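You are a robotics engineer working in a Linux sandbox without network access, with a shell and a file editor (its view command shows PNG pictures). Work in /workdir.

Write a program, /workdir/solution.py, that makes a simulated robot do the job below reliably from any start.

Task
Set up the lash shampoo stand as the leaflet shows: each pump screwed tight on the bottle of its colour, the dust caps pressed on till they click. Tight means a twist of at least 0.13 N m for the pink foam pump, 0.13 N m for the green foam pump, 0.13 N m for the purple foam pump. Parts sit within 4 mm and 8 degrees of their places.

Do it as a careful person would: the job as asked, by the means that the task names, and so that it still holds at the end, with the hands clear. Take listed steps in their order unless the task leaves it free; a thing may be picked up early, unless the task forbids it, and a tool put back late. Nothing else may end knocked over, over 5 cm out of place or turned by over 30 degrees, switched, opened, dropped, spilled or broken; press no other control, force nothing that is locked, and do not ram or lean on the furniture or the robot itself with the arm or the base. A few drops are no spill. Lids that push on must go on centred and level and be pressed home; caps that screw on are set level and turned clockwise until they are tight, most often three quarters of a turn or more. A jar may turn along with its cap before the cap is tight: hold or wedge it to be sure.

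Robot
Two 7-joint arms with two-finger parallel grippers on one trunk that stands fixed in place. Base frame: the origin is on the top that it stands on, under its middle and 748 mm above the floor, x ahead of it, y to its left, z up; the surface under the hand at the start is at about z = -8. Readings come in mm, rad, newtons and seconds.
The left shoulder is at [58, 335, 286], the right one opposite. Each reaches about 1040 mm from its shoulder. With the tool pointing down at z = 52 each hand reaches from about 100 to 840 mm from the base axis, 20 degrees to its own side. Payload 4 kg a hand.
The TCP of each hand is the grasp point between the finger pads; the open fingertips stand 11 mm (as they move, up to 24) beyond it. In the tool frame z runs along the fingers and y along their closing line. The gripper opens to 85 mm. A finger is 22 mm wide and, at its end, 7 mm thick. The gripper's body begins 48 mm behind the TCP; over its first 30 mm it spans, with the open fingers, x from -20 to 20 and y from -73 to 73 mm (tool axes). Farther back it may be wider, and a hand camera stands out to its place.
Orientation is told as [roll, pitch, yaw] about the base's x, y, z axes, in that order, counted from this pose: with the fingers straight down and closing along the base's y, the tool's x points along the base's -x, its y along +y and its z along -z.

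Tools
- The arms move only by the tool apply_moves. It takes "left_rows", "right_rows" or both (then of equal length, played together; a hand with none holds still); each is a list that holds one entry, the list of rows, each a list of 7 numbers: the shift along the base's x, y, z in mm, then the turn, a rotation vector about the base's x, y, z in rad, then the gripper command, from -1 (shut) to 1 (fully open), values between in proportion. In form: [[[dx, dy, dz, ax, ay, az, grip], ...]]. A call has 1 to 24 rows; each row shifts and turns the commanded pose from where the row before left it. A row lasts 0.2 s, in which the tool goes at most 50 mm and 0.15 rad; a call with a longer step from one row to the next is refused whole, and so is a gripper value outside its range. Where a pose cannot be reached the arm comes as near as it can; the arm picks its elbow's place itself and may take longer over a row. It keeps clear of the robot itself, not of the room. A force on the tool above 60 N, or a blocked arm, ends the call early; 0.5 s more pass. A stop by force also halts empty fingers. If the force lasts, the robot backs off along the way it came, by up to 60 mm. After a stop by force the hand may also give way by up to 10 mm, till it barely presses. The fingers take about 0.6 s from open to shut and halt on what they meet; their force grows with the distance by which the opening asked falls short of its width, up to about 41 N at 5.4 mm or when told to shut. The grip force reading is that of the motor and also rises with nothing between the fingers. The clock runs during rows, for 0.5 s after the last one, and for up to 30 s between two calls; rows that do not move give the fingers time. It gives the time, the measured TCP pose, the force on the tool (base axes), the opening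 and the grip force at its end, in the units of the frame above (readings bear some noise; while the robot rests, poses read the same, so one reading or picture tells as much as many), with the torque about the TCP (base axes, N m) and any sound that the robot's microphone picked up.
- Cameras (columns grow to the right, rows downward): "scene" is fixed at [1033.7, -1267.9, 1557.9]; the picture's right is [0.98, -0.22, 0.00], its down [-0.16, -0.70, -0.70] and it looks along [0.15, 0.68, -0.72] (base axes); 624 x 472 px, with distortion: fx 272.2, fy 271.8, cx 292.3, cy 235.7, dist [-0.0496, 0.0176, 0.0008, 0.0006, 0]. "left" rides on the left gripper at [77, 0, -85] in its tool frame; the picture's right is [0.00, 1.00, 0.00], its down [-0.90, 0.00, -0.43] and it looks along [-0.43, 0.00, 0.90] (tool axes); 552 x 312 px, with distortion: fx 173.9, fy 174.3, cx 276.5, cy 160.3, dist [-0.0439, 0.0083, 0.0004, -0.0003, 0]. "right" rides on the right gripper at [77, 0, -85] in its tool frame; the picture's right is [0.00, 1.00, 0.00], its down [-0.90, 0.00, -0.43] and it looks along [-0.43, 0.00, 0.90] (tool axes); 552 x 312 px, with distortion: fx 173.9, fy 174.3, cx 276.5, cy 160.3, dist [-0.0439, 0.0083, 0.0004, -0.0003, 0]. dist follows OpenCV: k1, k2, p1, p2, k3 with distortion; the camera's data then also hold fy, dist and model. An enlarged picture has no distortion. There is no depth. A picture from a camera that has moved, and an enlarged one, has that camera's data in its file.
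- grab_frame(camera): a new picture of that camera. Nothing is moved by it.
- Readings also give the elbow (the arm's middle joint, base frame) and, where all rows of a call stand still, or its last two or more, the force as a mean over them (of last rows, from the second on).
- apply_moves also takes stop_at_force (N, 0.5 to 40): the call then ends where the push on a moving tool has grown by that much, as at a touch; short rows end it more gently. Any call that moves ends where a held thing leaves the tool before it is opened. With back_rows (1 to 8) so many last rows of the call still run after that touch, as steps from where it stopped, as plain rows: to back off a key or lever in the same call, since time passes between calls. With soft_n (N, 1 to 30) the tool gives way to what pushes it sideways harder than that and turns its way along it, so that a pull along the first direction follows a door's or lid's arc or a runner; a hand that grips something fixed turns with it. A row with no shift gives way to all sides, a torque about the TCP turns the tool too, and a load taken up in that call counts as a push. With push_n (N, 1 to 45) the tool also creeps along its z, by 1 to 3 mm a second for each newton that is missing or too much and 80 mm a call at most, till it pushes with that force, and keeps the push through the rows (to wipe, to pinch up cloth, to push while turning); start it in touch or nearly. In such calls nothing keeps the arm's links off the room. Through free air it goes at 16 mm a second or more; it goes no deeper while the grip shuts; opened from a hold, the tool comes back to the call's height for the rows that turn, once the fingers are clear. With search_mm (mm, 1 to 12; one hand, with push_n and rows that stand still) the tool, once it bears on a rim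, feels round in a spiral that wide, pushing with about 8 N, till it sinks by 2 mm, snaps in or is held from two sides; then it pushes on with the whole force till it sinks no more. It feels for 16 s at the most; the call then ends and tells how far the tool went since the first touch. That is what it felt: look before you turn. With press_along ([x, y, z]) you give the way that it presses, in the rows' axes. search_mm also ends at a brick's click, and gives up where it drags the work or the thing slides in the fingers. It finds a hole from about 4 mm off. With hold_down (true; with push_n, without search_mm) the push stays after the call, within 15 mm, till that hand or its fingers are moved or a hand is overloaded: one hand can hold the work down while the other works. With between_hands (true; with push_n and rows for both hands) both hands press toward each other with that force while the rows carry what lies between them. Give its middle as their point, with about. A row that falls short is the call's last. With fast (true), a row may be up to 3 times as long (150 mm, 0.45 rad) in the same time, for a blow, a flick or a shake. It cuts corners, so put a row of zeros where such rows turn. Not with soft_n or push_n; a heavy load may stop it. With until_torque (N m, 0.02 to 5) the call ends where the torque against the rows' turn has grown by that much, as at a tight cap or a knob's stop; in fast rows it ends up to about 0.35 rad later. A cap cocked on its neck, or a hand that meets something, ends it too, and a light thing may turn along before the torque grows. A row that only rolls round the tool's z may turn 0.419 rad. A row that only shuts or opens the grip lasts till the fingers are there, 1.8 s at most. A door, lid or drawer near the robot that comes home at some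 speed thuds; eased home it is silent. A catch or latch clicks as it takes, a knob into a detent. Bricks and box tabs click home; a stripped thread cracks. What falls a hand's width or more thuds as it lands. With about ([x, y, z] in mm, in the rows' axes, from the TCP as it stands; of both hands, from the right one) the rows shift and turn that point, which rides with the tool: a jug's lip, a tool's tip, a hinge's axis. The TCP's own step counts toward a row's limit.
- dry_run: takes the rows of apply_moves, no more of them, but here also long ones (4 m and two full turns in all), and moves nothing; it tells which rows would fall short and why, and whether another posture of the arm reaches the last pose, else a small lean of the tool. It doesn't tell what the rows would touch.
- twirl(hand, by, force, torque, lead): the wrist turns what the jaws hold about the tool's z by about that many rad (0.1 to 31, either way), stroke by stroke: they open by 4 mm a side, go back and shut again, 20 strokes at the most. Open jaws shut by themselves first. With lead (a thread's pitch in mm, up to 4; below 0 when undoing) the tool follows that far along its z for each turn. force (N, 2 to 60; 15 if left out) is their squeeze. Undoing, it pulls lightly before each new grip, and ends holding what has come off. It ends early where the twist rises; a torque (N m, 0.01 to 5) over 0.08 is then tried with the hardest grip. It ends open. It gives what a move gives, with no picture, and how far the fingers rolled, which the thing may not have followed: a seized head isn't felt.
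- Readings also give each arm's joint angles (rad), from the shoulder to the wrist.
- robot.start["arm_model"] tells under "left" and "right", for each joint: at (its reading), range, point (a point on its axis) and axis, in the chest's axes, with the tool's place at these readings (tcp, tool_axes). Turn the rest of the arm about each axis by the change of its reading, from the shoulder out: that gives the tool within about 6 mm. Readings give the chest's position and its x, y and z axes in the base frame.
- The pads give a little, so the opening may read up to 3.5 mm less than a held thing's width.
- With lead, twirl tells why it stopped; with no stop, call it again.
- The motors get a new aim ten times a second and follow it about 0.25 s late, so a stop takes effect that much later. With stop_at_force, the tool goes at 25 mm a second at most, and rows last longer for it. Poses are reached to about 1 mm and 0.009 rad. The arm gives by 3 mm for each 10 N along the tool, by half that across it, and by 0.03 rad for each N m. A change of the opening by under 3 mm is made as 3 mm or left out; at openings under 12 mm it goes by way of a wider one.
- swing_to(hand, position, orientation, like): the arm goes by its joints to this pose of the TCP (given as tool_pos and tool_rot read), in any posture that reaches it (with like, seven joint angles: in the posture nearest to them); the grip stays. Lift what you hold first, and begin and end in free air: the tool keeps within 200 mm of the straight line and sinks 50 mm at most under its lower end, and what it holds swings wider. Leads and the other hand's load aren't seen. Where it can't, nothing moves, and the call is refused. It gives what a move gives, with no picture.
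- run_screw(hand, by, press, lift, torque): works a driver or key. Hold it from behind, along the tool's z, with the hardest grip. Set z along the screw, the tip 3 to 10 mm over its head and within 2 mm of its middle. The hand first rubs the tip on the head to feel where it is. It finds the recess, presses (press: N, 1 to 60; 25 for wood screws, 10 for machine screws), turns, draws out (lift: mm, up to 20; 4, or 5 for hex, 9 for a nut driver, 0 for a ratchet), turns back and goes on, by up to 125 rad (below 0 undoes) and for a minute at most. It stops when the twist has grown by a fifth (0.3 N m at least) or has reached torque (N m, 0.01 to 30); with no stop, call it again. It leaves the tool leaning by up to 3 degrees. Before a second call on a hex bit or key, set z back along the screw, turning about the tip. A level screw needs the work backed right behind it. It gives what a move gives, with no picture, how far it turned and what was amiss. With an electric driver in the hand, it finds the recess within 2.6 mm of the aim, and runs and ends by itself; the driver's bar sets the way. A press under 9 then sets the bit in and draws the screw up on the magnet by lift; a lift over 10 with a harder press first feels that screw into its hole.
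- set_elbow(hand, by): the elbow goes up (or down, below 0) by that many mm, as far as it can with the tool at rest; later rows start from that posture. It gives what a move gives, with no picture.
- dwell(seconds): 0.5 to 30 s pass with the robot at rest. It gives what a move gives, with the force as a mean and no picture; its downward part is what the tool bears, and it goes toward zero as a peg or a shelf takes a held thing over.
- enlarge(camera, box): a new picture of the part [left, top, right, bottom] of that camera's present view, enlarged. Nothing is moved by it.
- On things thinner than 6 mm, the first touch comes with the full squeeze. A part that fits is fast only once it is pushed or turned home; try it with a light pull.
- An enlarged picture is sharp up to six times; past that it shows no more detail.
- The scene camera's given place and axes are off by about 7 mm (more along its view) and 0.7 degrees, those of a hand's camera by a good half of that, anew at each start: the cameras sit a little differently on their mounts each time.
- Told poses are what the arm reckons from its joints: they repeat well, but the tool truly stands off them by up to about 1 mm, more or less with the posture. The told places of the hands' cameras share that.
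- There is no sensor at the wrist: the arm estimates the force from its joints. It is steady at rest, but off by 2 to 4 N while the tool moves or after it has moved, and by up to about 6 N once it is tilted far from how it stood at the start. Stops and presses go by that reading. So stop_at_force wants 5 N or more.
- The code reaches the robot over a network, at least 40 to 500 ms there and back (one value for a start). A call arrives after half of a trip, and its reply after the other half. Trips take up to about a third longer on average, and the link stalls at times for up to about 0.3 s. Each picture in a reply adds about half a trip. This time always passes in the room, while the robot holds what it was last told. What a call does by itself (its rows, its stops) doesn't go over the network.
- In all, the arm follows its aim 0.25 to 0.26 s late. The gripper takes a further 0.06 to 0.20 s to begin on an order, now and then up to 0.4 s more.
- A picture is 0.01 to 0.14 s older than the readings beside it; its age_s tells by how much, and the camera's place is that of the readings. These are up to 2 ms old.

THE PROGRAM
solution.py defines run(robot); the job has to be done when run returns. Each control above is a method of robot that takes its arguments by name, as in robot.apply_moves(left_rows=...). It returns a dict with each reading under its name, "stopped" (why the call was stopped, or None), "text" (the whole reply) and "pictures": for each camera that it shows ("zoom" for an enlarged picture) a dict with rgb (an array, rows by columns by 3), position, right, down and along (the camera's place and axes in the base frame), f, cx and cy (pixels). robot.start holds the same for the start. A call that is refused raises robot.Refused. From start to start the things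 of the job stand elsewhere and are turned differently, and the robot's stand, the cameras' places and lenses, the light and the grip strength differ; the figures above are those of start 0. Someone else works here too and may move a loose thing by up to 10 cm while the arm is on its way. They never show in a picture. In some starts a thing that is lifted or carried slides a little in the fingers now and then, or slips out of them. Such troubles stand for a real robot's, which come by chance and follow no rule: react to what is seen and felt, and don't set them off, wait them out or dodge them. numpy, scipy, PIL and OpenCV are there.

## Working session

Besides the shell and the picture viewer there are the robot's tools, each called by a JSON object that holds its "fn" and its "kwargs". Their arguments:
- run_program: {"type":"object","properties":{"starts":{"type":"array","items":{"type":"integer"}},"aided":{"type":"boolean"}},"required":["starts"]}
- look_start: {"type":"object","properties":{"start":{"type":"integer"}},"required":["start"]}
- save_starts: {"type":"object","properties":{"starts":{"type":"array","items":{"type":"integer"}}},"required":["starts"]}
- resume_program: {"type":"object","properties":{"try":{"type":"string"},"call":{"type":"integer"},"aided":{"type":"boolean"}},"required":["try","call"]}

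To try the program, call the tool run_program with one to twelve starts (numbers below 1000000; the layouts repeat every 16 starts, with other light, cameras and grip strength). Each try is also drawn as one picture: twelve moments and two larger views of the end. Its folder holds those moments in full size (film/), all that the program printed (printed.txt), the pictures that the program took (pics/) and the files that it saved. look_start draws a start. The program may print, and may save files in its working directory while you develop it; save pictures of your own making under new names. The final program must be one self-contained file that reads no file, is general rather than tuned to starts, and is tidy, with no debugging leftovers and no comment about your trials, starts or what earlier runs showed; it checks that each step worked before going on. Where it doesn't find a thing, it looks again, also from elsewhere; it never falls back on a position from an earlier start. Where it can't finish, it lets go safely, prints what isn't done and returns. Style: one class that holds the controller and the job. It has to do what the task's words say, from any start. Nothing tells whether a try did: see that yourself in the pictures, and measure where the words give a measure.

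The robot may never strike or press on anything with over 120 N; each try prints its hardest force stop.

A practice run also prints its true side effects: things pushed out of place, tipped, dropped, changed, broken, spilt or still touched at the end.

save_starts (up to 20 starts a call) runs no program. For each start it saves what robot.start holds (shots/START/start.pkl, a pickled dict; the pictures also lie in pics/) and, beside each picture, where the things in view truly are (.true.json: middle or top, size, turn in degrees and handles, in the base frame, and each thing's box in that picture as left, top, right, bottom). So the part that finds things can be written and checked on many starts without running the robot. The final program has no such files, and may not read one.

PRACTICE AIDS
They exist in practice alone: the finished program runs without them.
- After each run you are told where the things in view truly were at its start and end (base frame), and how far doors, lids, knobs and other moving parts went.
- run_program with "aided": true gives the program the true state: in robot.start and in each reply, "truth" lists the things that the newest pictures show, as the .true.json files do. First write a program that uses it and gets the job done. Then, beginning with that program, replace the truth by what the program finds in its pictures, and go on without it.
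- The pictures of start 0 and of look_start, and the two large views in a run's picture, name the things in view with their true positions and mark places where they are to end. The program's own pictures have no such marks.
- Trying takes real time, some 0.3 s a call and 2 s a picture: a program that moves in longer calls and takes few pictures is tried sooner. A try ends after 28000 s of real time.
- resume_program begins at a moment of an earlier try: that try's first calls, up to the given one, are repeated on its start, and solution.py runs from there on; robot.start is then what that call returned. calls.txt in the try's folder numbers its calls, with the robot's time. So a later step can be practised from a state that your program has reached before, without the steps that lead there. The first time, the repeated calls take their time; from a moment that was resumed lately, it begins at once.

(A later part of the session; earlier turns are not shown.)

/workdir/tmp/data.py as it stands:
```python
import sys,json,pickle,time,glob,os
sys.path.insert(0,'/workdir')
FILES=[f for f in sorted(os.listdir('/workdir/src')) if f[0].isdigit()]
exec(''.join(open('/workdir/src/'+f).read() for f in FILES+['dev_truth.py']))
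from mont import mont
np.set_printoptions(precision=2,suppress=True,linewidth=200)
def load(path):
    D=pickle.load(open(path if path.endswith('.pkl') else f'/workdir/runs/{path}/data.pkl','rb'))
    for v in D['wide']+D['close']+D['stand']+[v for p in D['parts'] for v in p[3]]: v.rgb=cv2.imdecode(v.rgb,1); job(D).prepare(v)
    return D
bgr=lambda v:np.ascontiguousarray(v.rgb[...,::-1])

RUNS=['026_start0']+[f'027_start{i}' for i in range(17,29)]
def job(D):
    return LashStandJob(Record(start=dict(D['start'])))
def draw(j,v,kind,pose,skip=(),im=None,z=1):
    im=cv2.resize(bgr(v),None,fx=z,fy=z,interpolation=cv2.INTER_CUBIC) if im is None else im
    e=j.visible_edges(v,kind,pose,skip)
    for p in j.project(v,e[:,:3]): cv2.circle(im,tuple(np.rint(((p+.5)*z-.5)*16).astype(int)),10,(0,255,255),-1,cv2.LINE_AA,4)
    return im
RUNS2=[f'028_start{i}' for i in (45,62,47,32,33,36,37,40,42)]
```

View /workdir/tmp/m.png

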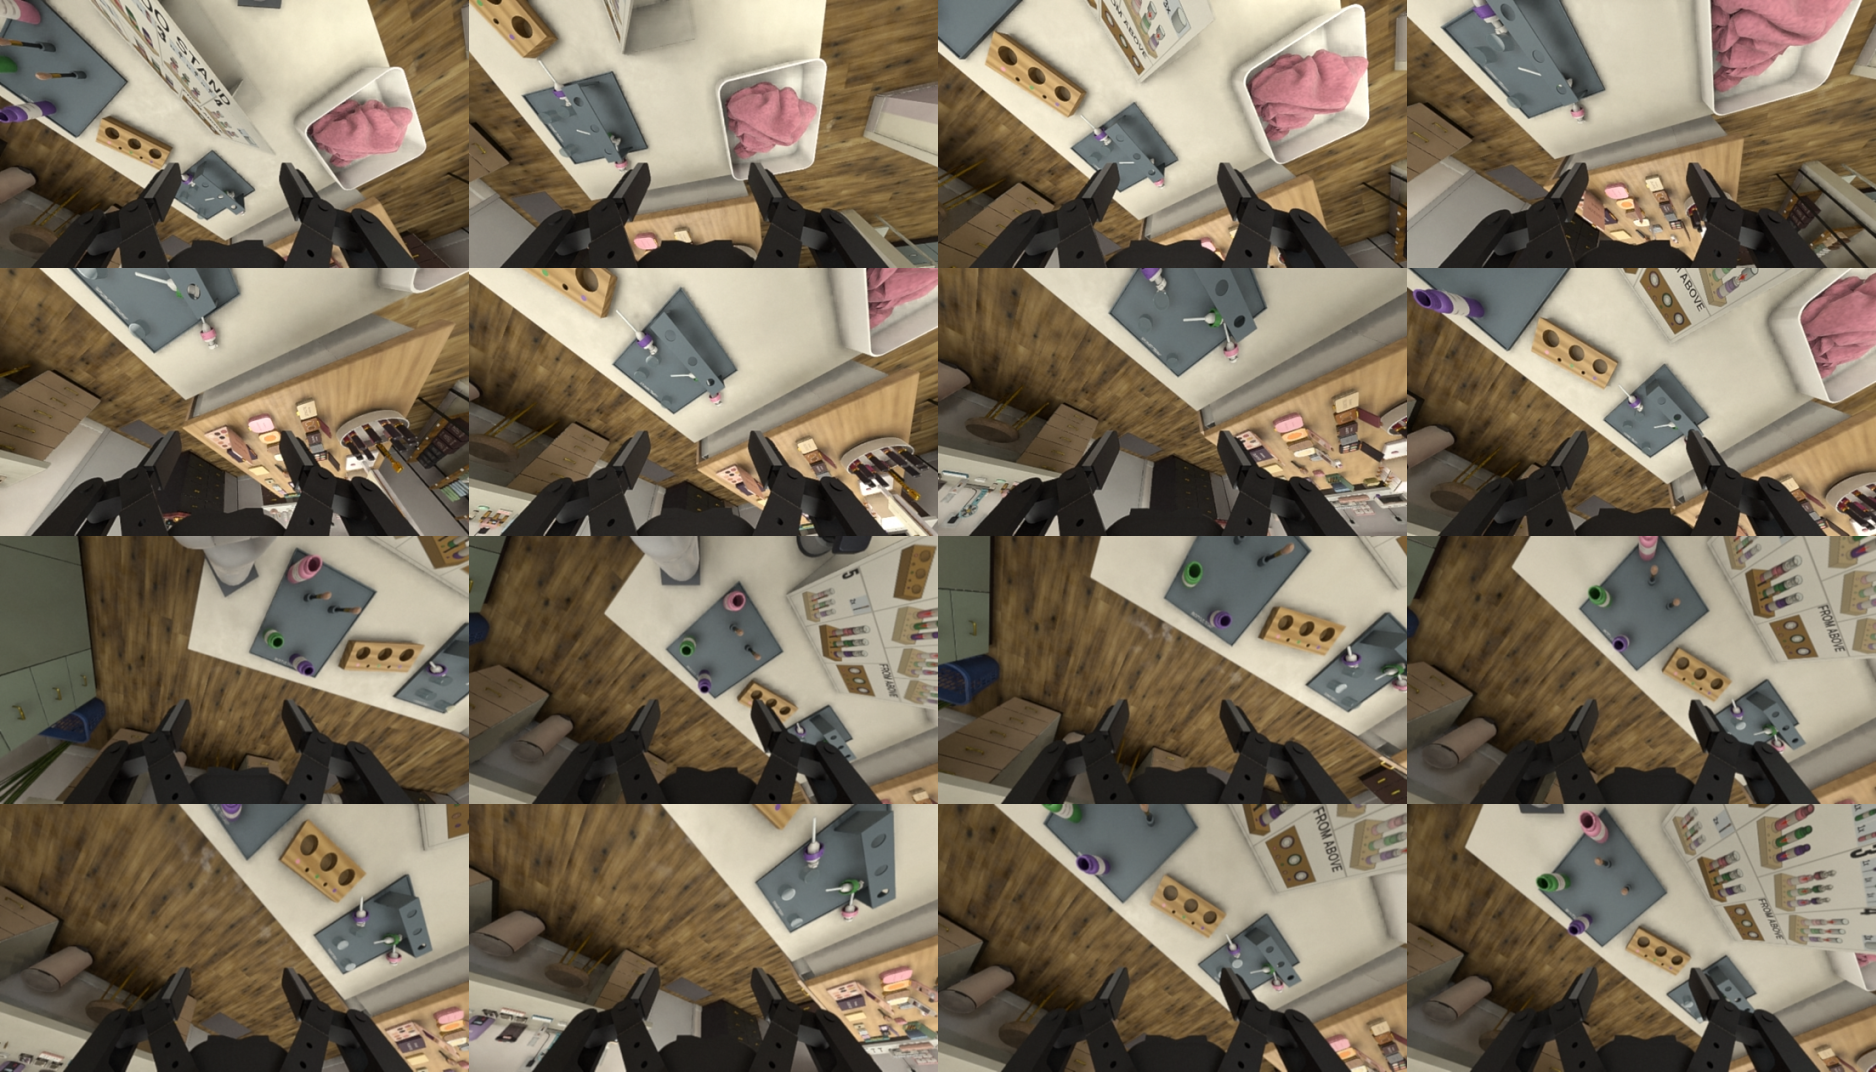

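View /workdir/tmp/m2.png

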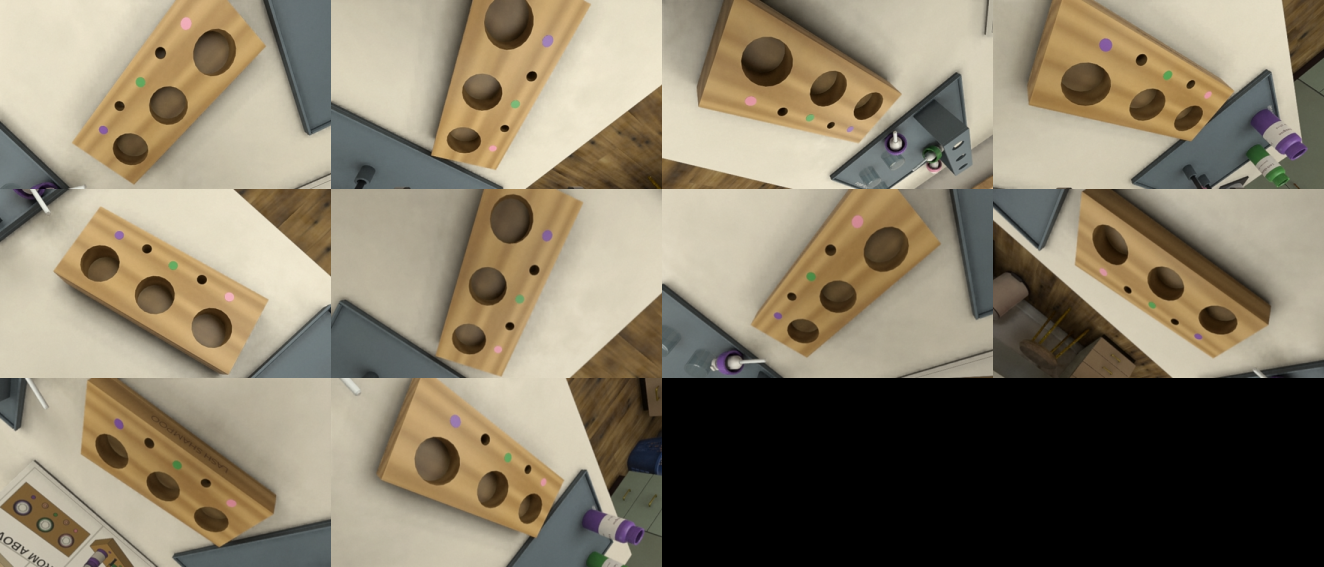

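```bash
cd /workdir; ls runs/025_start0 runs/024_start0 runs/023_start0 | head -40; for r in 020 021 022 023 024; do echo == $r; cut -c1-230 runs/${r}_start0/printed.txt | tail -n 14; done
```

```text
runs/023_start0:
calls.txt
film
film.png
pics
printed.txt
solution.py

runs/024_start0:
calls.txt
film
film.png
pics
printed.txt
solution.py

runs/025_start0:
calls.txt
film
film.png
pics
printed.txt
solution.py
== 020
0.1 0.09 -0.52 -0.9 [147.0, -105.0] None []
0.04 0.04 -0.51 -1.1 [147.0, -116.0] None []
[235] shut: p=[441.9, 13.8, 111.3] F=[-0.9, -0.5, -0.1] M=[0.09, -0.1, 0.04] w=36.9 g=40.6 []
0.04 0.02 -0.62 -0.8 [147.0, -127.0] None []
-0.03 -0.03 -0.58 -1.3 [147.0, -139.0] None []
0.06 0.06 -0.62 -1.9 [147.0, -150.0] None []
-0.01 -0.02 -0.64 -1.4 [147.0, -162.0] None []
0.06 0.06 -0.67 -1.4 [147.0, -173.0] None []
[254] shut: p=[442.2, 13.9, 110.8] F=[-0.7, 0.1, -0.7] M=[-0.04, 0.02, -0.02] w=36.9 g=40.6 []
0.01 0.01 -0.76 0.0 [147.0, 176.0] None []
-0.01 -0.01 -0.86 0.0 [147.0, 164.0] None []
0.08 0.08 -0.88 -0.2 [147.0, 153.0] None []
0.07 0.05 -0.6 -0.4 [147.0, 141.0] None []
-0.03 -0.09 -0.6 -1.0 [147.0, 129.0] None []
== 021
8 ["right joints allow a turn about the tool's z of: [1.396, -6.283]"]
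9 ["right joints allow a turn about the tool's z of: [1.222, -6.283]"]
[0.63 0.39 0.5  0.9  0.8  0.65 0.38 0.71 0.87 0.76] [(146.0, 47.0), (100.0, 69.0)] [-0.2, 1.2, -0.1] 110.8
0 ["right joints allow a turn about the tool's z of: [2.094, -5.585]"]
1 ["right joints allow a turn about the tool's z of: [2.094, -5.76]"]
2 ["right joints allow a turn about the tool's z of: [1.92, -5.76]"]
3 ["right joints allow a turn about the tool's z of: [1.92, -5.934]"]
4 ["right joints allow a turn about the tool's z of: [1.745, -5.934]"]
5 ["right joints allow a turn about the tool's z of: [1.745, -6.109]"]
6 ["right joints allow a turn about the tool's z of: [1.571, -6.283]"]
7 ["right joints allow a turn about the tool's z of: [1.396, -6.283]"]
8 ["right joints allow a turn about the tool's z of: [1.396, -6.283]"]
9 ["right joints allow a turn about the tool's z of: [1.222, -6.283]"]
[0.65 0.42 0.52 0.93 0.83 0.6  0.49 0.62 0.81 0.71] [(146.0, 47.0), (100.0, 69.0)] [0.3, 1.4, -0.8] 110.6
== 022
shut [441.7, 12.9, 123.7] 29.4 40.7
push [442.3, 13.8, 123.1] [-2.5, -1.6, 14.9] 29.4
15 [0.04 0.02 0.03 0.05 0.14] [442.9, 15.0, 123.2] [-1.9, -0.9, 14.2] 29.4 ([(99.0, 47.0, 0), (73.0, 69.0, 0)], -26.0)
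shut [441.3, 12.7, 123.8] 29.1 41.1
push [442.8, 14.0, 123.4] [-3.7, -2.3, 24.7] 29.1
25 [0.1  0.2  0.12 0.15 0.2 ] [443.3, 15.2, 123.0] [-5.7, -2.3, 24.7] 29.1 ([(62.0, 47.0, 0), (16.0, 69.0, 0)], -46.0)
shut [441.7, 13.4, 123.4] 29.4 40.8
push [443.3, 15.5, 123.1] [-7.1, -3.0, 34.6] 29.4
35 [0.33 0.14 0.24 0.21 0.2 ] [444.2, 15.9, 122.3] [-5.0, -2.9, 34.8] 29.4 ([(6.0, 47.0, 1), (-40.0, 69.0, 1)], -46.0)
shut [441.8, 13.0, 123.9] 29.1 40.8
push [443.9, 15.2, 123.2] [-7.2, -5.2, 42.8] 29.1
45 [0.27 0.28 0.27 0.21 0.19] [444.8, 16.2, 121.8] [-6.9, -5.6, 44.8] 29.1 ([(-49.0, 47.0, 1), (-95.0, 69.0, 1)], -46.0)
== 023
height 0.6999999999999886
[('clear dust cap', [442.0, 14.0, 115.0], -6.0, 0)]
[360] open: p=[441.6, 13.5, 130.7] F=[-0.7, 1.1, -1.2] M=[-0.18, -0.05, -0.04] w=45.6 g=0.1 []
[('clear dust cap', [442.0, 14.0, 115.0], -6.0, 0)]
[365] touch: p=[442.5, 14.2, 155.9] F=[-0.3, 0.8, 0.7] M=[-0.17, 0.06, 0.05] w=12.1 g=0.1 ["stopped in row 1 (right hand): the force on the tool changed by as much as was asked; the commanded pose now lies on the row's line, as fa
[366] push: p=[442.4, 14.5, 155.8] F=[-0.2, -0.1, 5.4] M=[-0.17, 0.05, 0.03] w=12.1 g=0.1 []
[368] push: p=[442.5, 14.7, 155.7] F=[-0.8, -0.6, 10.0] M=[-0.21, 0.07, -0.02] w=12.1 g=0.3 []
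[369] push: p=[442.5, 14.5, 155.6] F=[-1.4, -1.0, 15.0] M=[-0.18, 0.11, -0.03] w=12.1 g=0.1 []
[370] push: p=[442.8, 15.4, 155.4] F=[-2.3, -1.7, 20.0] M=[-0.21, 0.19, -0.02] w=12.1 g=0.6 []
[371] push: p=[443.3, 15.8, 155.4] F=[-3.1, -2.1, 25.0] M=[-0.29, 0.27, 0.03] w=12.1 g=0.9 []
[372] push: p=[443.4, 16.2, 155.2] F=[-3.4, -3.1, 30.0] M=[-0.3, 0.27, 0.06] w=12.4 g=1.0 []
[374] push: p=[443.7, 16.5, 155.2] F=[-4.2, -3.9, 34.8] M=[-0.31, 0.31, 0.07] w=12.4 g=2.1 []
[375] push: p=[443.6, 16.3, 155.1] F=[-5.0, -4.1, 39.9] M=[-0.33, 0.33, 0.08] w=12.4 g=2.4 []
[('pink foamer bottle', [443.0, 15.0, 47.0], -50.0, 0), ('pink foam pump', [443.0, 15.0, 69.0], -95.0, 0), ('clear dust cap', [443.0, 15.0, 115.0], -6.0, 0)]
== 024
no way 1.8810482906153647
no way 1.8818711048578272
no way 1.8818711048578272
Traceback (most recent call last):
  File "solution.py", line 534, in run
    h=j.xtake(br,G); j.robot.grab_frame(camera=h)
  File "solution.py", line 485, in xtake
    else: raise Trouble('no grasp')
          ^^^^^^^^^^^^^^^^^^^^^^^^^
<run_path>.Trouble: no grasp
```

```bash
cd /workdir; cat tmp/t_parts.py; python3 - <<'E'
import pickle,glob
for f in sorted(glob.glob('/workdir/runs/02[678]*/data.pkl')):
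    import sys
    D=pickle.load(open(f,'rb')); s=[t for t in D['truth'] if 'foamer stand' in t['name']][0]; print(f.split('/')[-2],s['centre'],s['yaw'],s['foot_top_z'],[ (t['tilt'],t['centre']) for t in D['truth'] if 'foam pump' in t['name']])
E
```

```text
exec(open('/workdir/tmp/data.py').read())
C=pickle.load(open('/workdir/tmp/cal.pkl','rb')); ims={}; R={}
rng=np.random.default_rng(1)
for r in RUNS:
    D=load(r); j=job(D); j.load_truth(D['truth']); j.camera_error,j.stand=C[r]
    P=list(j.parts)
    for kind,col,c,V in D['parts']:
        if not V: continue
        p=min(P,key=lambda p:norm(p.foot+p.axis*SHAPES[p.kind][-1][1]/2-c)); L=SHAPES[kind][-1][1]
        t=time.time()
        if kind=='pump':
            best=None; a0=np.arctan2(p.axis[1],p.axis[0])
            for a in a0+np.arange(4)*np.pi/2:
                ax=heading(a)*norm(p.axis[:2])+UP*p.axis[2]; pose=make_pose(c-ax*L/2,axis_frame(ax))
                fr=np.vstack([np.eye(6)[:3]*3,np.c_[np.zeros((2,3)),pose[:3,:2].T*.1]])
                q=j.fit(kind,pose,V,fr,[p])
                if best is None or q[1]>best[1]: best=q
            pose,s=best
        else:
            pose,s=j.fit(kind,shifted(j.part_pose(p),np.r_[rng.normal(0,2,2),0]),V,np.diag([3,3,1.5,0,0,0])[:3],[p])
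        e=transform(pose,[UP*L/2])[0]-c
        R.setdefault(kind,[]).append([*e,s,time.time()-t])
        if kind=='pump': print(r,col,e,round(s,2),p.axis[2].round(2),pose[2,2].round(2))
        for v in V:
            m=j.project(v,c); im=draw(j,v,kind,pose,[p],z=2.5); x,y=(m*2.5).astype(int); im=np.pad(im,((400,400),(400,400),(0,0)))[y+150:y+650,x+150:x+650]
            ims.setdefault(kind,[]).append(im)
for k,a in R.items():
    a=np.array(a); print(k,'mean',a.mean(0),'std',a.std(0),'max',abs(a).max(0),'min score',a[:,3].min())
mont([ims[k][i] for k in ims for i in (1,20,41)],'/workdir/tmp/m.png',3,1)
026_start0 [460.0, -53.0, 8.0] -64.0 [-8.0, 24.0] [(90, [783.0, 386.0, 10.0]), (90, [546.0, 381.0, 10.0]), (90, [641.0, 204.0, 16.0])]
027_start17 [489.0, -35.0, 11.0] 59.0 [-5.0, 27.0] [(106, [767.0, 318.0, 20.0]), (90, [646.0, 258.0, 19.0]), (90, [602.0, 109.0, 19.0])]
027_start18 [495.0, -71.0, 10.0] -39.0 [-6.0, 26.0] [(106, [705.0, 289.0, 19.0]), (90, [605.0, 181.0, 18.0]), (90, [619.0, 32.0, 18.0])]
027_start19 [446.0, 0.0, 7.0] -107.0 [-9.0, 23.0] [(90, [736.0, 315.0, 10.0]), (90, [642.0, 166.0, 16.0]), (90, [510.0, 211.0, 16.0])]
027_start20 [514.0, 90.0, 14.0] -112.0 [-2.0, 30.0] [(90, [536.0, 363.0, 22.0]), (90, [555.0, 440.0, 22.0]), (112, [440.0, 323.0, 31.0])]
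027_start21 [592.0, 127.0, 14.0] -92.0 [-2.0, 30.0] [(90, [601.0, 374.0, 22.0]), (90, [621.0, 444.0, 22.0]), (90, [487.0, 473.0, 22.0])]
027_start22 [440.0, -3.0, 7.0] -43.0 [-9.0, 23.0] [(106, [450.0, 99.0, 17.0]), (92, [526.0, 208.0, 21.0]), (90, [746.0, -12.0, 10.0])]
027_start23 [606.0, 344.0, 12.0] -165.0 [-4.0, 28.0] [(106, [427.0, 684.0, 28.0]), (90, [535.0, 627.0, 21.0]), (106, [543.0, 403.0, 22.0])]
027_start24 [434.0, 20.0, 8.0] 105.0 [-8.0, 24.0] [(90, [614.0, 288.0, 16.0]), (90, [671.0, 250.0, 16.0]), (106, [782.0, 145.0, 23.0])]
027_start25 [492.0, 14.0, 10.0] 141.0 [-6.0, 26.0] [(90, [719.0, 327.0, 18.0]), (90, [652.0, 214.0, 18.0]), (90, [529.0, 232.0, 18.0])]
027_start26 [502.0, -58.0, 15.0] 26.0 [-1.0, 31.0] [(94, [704.0, 346.0, 25.0]), (90, [687.0, 135.0, 23.0]), (86, [778.0, 228.0, 22.0])]
027_start27 [490.0, -33.0, 9.0] -139.0 [-7.0, 25.0] [(90, [695.0, 371.0, 17.0]), (90, [609.0, 108.0, 11.0]), (90, [690.0, 194.0, 17.0])]
027_start28 [518.0, -36.0, 11.0] 103.0 [-5.0, 27.0] [(90, [687.0, 276.0, 19.0]), (90, [968.0, 279.0, 13.0]), (90, [742.0, 319.0, 13.0])]
028_start32 [460.0, -53.0, 8.0] -64.0 [-8.0, 24.0] [(106, [836.0, 364.0, 17.0]), (106, [544.0, 366.0, 17.0]), (90, [641.0, 204.0, 16.0])]
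028_start33 [489.0, -35.0, 11.0] 59.0 [-5.0, 27.0] [(90, [768.0, 318.0, 13.0]), (106, [706.0, 243.0, 26.0]), (105, [607.0, 112.0, 26.0])]
028_start36 [514.0, 90.0, 14.0] -112.0 [-2.0, 30.0] [(90, [537.0, 360.0, 22.0]), (90, [557.0, 437.0, 22.0]), (111, [440.0, 321.0, 31.0])]
028_start37 [592.0, 127.0, 14.0] -92.0 [-2.0, 30.0] [(90, [602.0, 374.0, 22.0]), (90, [621.0, 444.0, 22.0]), (90, [487.0, 473.0, 22.0])]
028_start40 [434.0, 20.0, 8.0] 105.0 [-8.0, 24.0] [(90, [596.0, 301.0, 16.0]), (90, [657.0, 251.0, 16.0]), (106, [783.0, 147.0, 23.0])]
028_start42 [502.0, -58.0, 15.0] 26.0 [-1.0, 31.0] [(106, [701.0, 337.0, 30.0]), (90, [687.0, 139.0, 23.0]), (86, [777.0, 227.0, 22.0])]
028_start45 [530.0, -30.0, 14.0] 167.0 [-2.0, 30.0] [(90, [691.0, 209.0, 23.0]), (90, [583.0, 321.0, 16.0]), (106, [761.0, 386.0, 24.0])]
028_start47 [652.0, 202.0, 7.0] 132.0 [-9.0, 23.0] [(90, [476.0, 527.0, 15.0]), (90, [609.0, 519.0, 15.0]), (106, [511.0, 387.0, 22.0])]
028_start62 [476.0, -63.0, 8.0] -48.0 [-8.0, 24.0] [(90, [610.0, 263.0, 16.0]), (90, [671.0, 356.0, 17.0]), (90, [811.0, 407.0, 11.0])]
```

```bash
cd /workdir; sed -n '/^def run/,$p' runs/022_start0/solution.py; sed -n '/^def run/,$p' runs/023_start0/solution.py; tail -5 runs/022_start0/calls.txt | cut -c1-400; cut -c1-200 runs/019_start0/printed.txt | tail -30;
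```

```text
def run(robot):
    j=setup(robot); j.opening['left']=20; j.opening['right']=46
    np.set_printoptions(precision=2,suppress=True,linewidth=200)
    h='left'; j.set_jaws(h,52); p=j.pose(h); j.move(h,shifted(p,-90*p[:3,2]))
    h='right'
    def yaws():
        r2=j.robot.grab_frame(camera='scene'); y=[(t['yaw'],t['centre'][2],t['tilt']) for t in r2['truth'] if 'pink f' in t['name']]; return y,(y[1][0]-y[0][0]+180)%360-180 if len(y)>1 else None
    p=j.pose(h); p[:3,3]=[441.5,12.7,69-57.5+86.5+23.7+1.5]; j.settle(h,p)
    for P in (15,25,35,45):
        j.set_jaws(h,0); s=j.state; print('shut',s['right_tool_pos'],s['right_opening'],s['right_grasp_force'])
        j.play(h,np.zeros((5,6)),push_n=P); print('push',s['right_tool_pos'],s['right_contact_force'],s['right_opening'])
        out=[]
        for k in range(5):
            r=j.play(h,[[0,0,0,0,0,-0.1]]*2,push_n=P); out.append(r[h+'_moment'][2])
        print(P,np.array(out),s['right_tool_pos'],s['right_contact_force'],s['right_opening'],yaws())
        j.play(h,np.zeros((4,6)),push_n=2); j.set_jaws(h,40); j.play(h,[[0,0,0,0,0,0.25]]*4); j.settle(h,p)
    j.snap(p[:3,3])
def run(robot):
    j=setup(robot); j.opening['left']=52; j.opening['right']=40
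    np.set_printoptions(precision=1,suppress=True,linewidth=200)
    j.parts=[p for p in j.parts if not(p.kind=='pump' and p.colour=='green')]
    p=[p for p in j.parts if p.kind=='pump' and p.colour=='pink'][0]; p.foot=np.array([442,13.7,11.5]); p.axis=UP
    h='right'; j.move(h,shifted(j.pose(h),UP*70)); j.park('left')
    cap=[c for c in j.parts if c.kind=='cap'][0]; foot=p.foot+UP*86.5
    g=j.direct_grasps(cap,foot,45,[p],hands=['right'])[0]; goal=j.grasp_pose(cap,g); print(np.degrees(g.slant))
    j.opening[h]=48; assert j.travel(h,shifted(goal,-60*goal[:3,2]),[goal]); j.robot.grab_frame(camera=h); j.settle(h,goal)
    for w in(36.5,33.5,30.5):
        j.set_jaws(h,w); j.say('shut',h)
    j.held[h]=Record(part=cap,in_hand=np.linalg.inv(j.pose(h))@j.part_pose(cap),grasp=g,upright=True); cap.foot=None
    j.move(h,shifted(j.pose(h),UP*45)); j.robot.grab_frame(camera=h)
    goal=j.xplace(h,foot,45,[p]); j.settle(h,shifted(goal,UP*35)); j.robot.grab_frame(camera=h)
    j.move(h,shifted(goal,-UP*3),stop_at_force=6); j.say('on',h); print('height',j.pose(h)[2,3]-goal[2,3]); j.tr(['cap'])
    j.set_jaws(h,46); j.say('open',h); j.held[h]=None; j.move(h,shifted(j.pose(h),UP*45)); j.tr(['cap']); j.snap(foot,60)
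    j.set_jaws(h,12); q=j.pose(h); q[2,3]=foot[2]+34+24.4+10; j.move(h,q)
    j.move(h,shifted(q,-UP*14),stop_at_force=5); j.say('touch',h)
    for P in (5,10,15,20,25,30,35,40):
        j.play(h,np.zeros((3,6)),push_n=P); j.say('push',h)
    j.move(h,shifted(j.pose(h),UP*60)); j.tr(['cap','pink f']); j.snap(foot,60)
280 330.9 s apply_moves
281 331.7 s apply_moves
282 332.5 s apply_moves
283 332.5 s grab_frame
284 332.6 s enlarge
inf 0.0
False
[178] hold: p=[448.3, 13.8, 111.3] F=[3.4, -0.8, 0.0] M=[0.05, 0.23, 0.04] w=36.9 g=41.3 []
True
[190] top: p=[448.9, 19.6, 158.0] F=[-1.9, 0.1, 3.0] M=[-0.16, -0.01, -0.13] w=47.7 g=0.2 ['stops so far: 3, the hardest at 77 N', 'stopped in row 4 (right hand): the force on the tool passed its limi
[191] shut: p=[450.8, 18.5, 158.0] F=[-0.2, -1.9, 4.0] M=[0.11, -0.06, -0.02] w=0.0 g=31.8 ['stops so far: 3, the hardest at 77 N']
0.01 -0.01 0.05 4.1 [147.0, 6.0] None []
-0.01 -0.01 0.09 2.3 [147.0, 6.0] None []
0.14 0.13 -0.06 3.0 [147.0, 6.0] None []
0.22 0.22 -0.03 2.3 [147.0, 6.0] None []
0.09 0.09 -0.07 2.1 [147.0, 6.0] None []
[212] shut: p=[450.5, 17.9, 158.0] F=[0.0, -1.6, 2.2] M=[0.04, 0.0, 0.03] w=0.0 g=30.6 ['stops so far: 3, the hardest at 77 N']
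-0.09 -0.09 -0.05 1.4 [147.0, 6.0] None []
0.01 0.02 -0.04 2.2 [147.0, 6.0] None []
0.16 0.18 -0.23 2.7 [147.0, 6.0] None []
0.07 0.07 -0.22 2.7 [147.0, 6.0] None []
0.18 0.17 -0.11 2.1 [147.0, 6.0] None []
[232] shut: p=[450.6, 18.0, 157.9] F=[-1.6, -0.9, 2.7] M=[-0.12, -0.1, -0.11] w=0.0 g=31.8 ['stops so far: 3, the hardest at 77 N']
0.01 0.01 0.0 2.3 [147.0, 6.0] None []
0.01 0.0 -0.01 2.0 [147.0, 6.0] None []
0.12 0.12 0.06 1.7 [147.0, 6.0] None []
0.13 0.12 0.07 0.8 [147.0, 6.0] None []
0.11 0.1 -0.03 1.6 [147.0, 6.0] None []
[252] shut: p=[450.2, 18.1, 158.1] F=[-1.5, -2.4, 2.5] M=[0.14, -0.24, -0.01] w=0.0 g=29.8 ['stops so far: 3, the hardest at 77 N']
0.05 0.05 -0.06 1.7 [147.0, 6.0] None []
-0.08 -0.1 -0.06 1.9 [147.0, 7.0] None []
0.18 0.18 -0.07 1.5 [147.0, 6.0] None []
-0.03 -0.02 0.08 2.0 [147.0, 7.0] None []
0.11 0.09 0.07 1.9 [147.0, 7.0] None []
```

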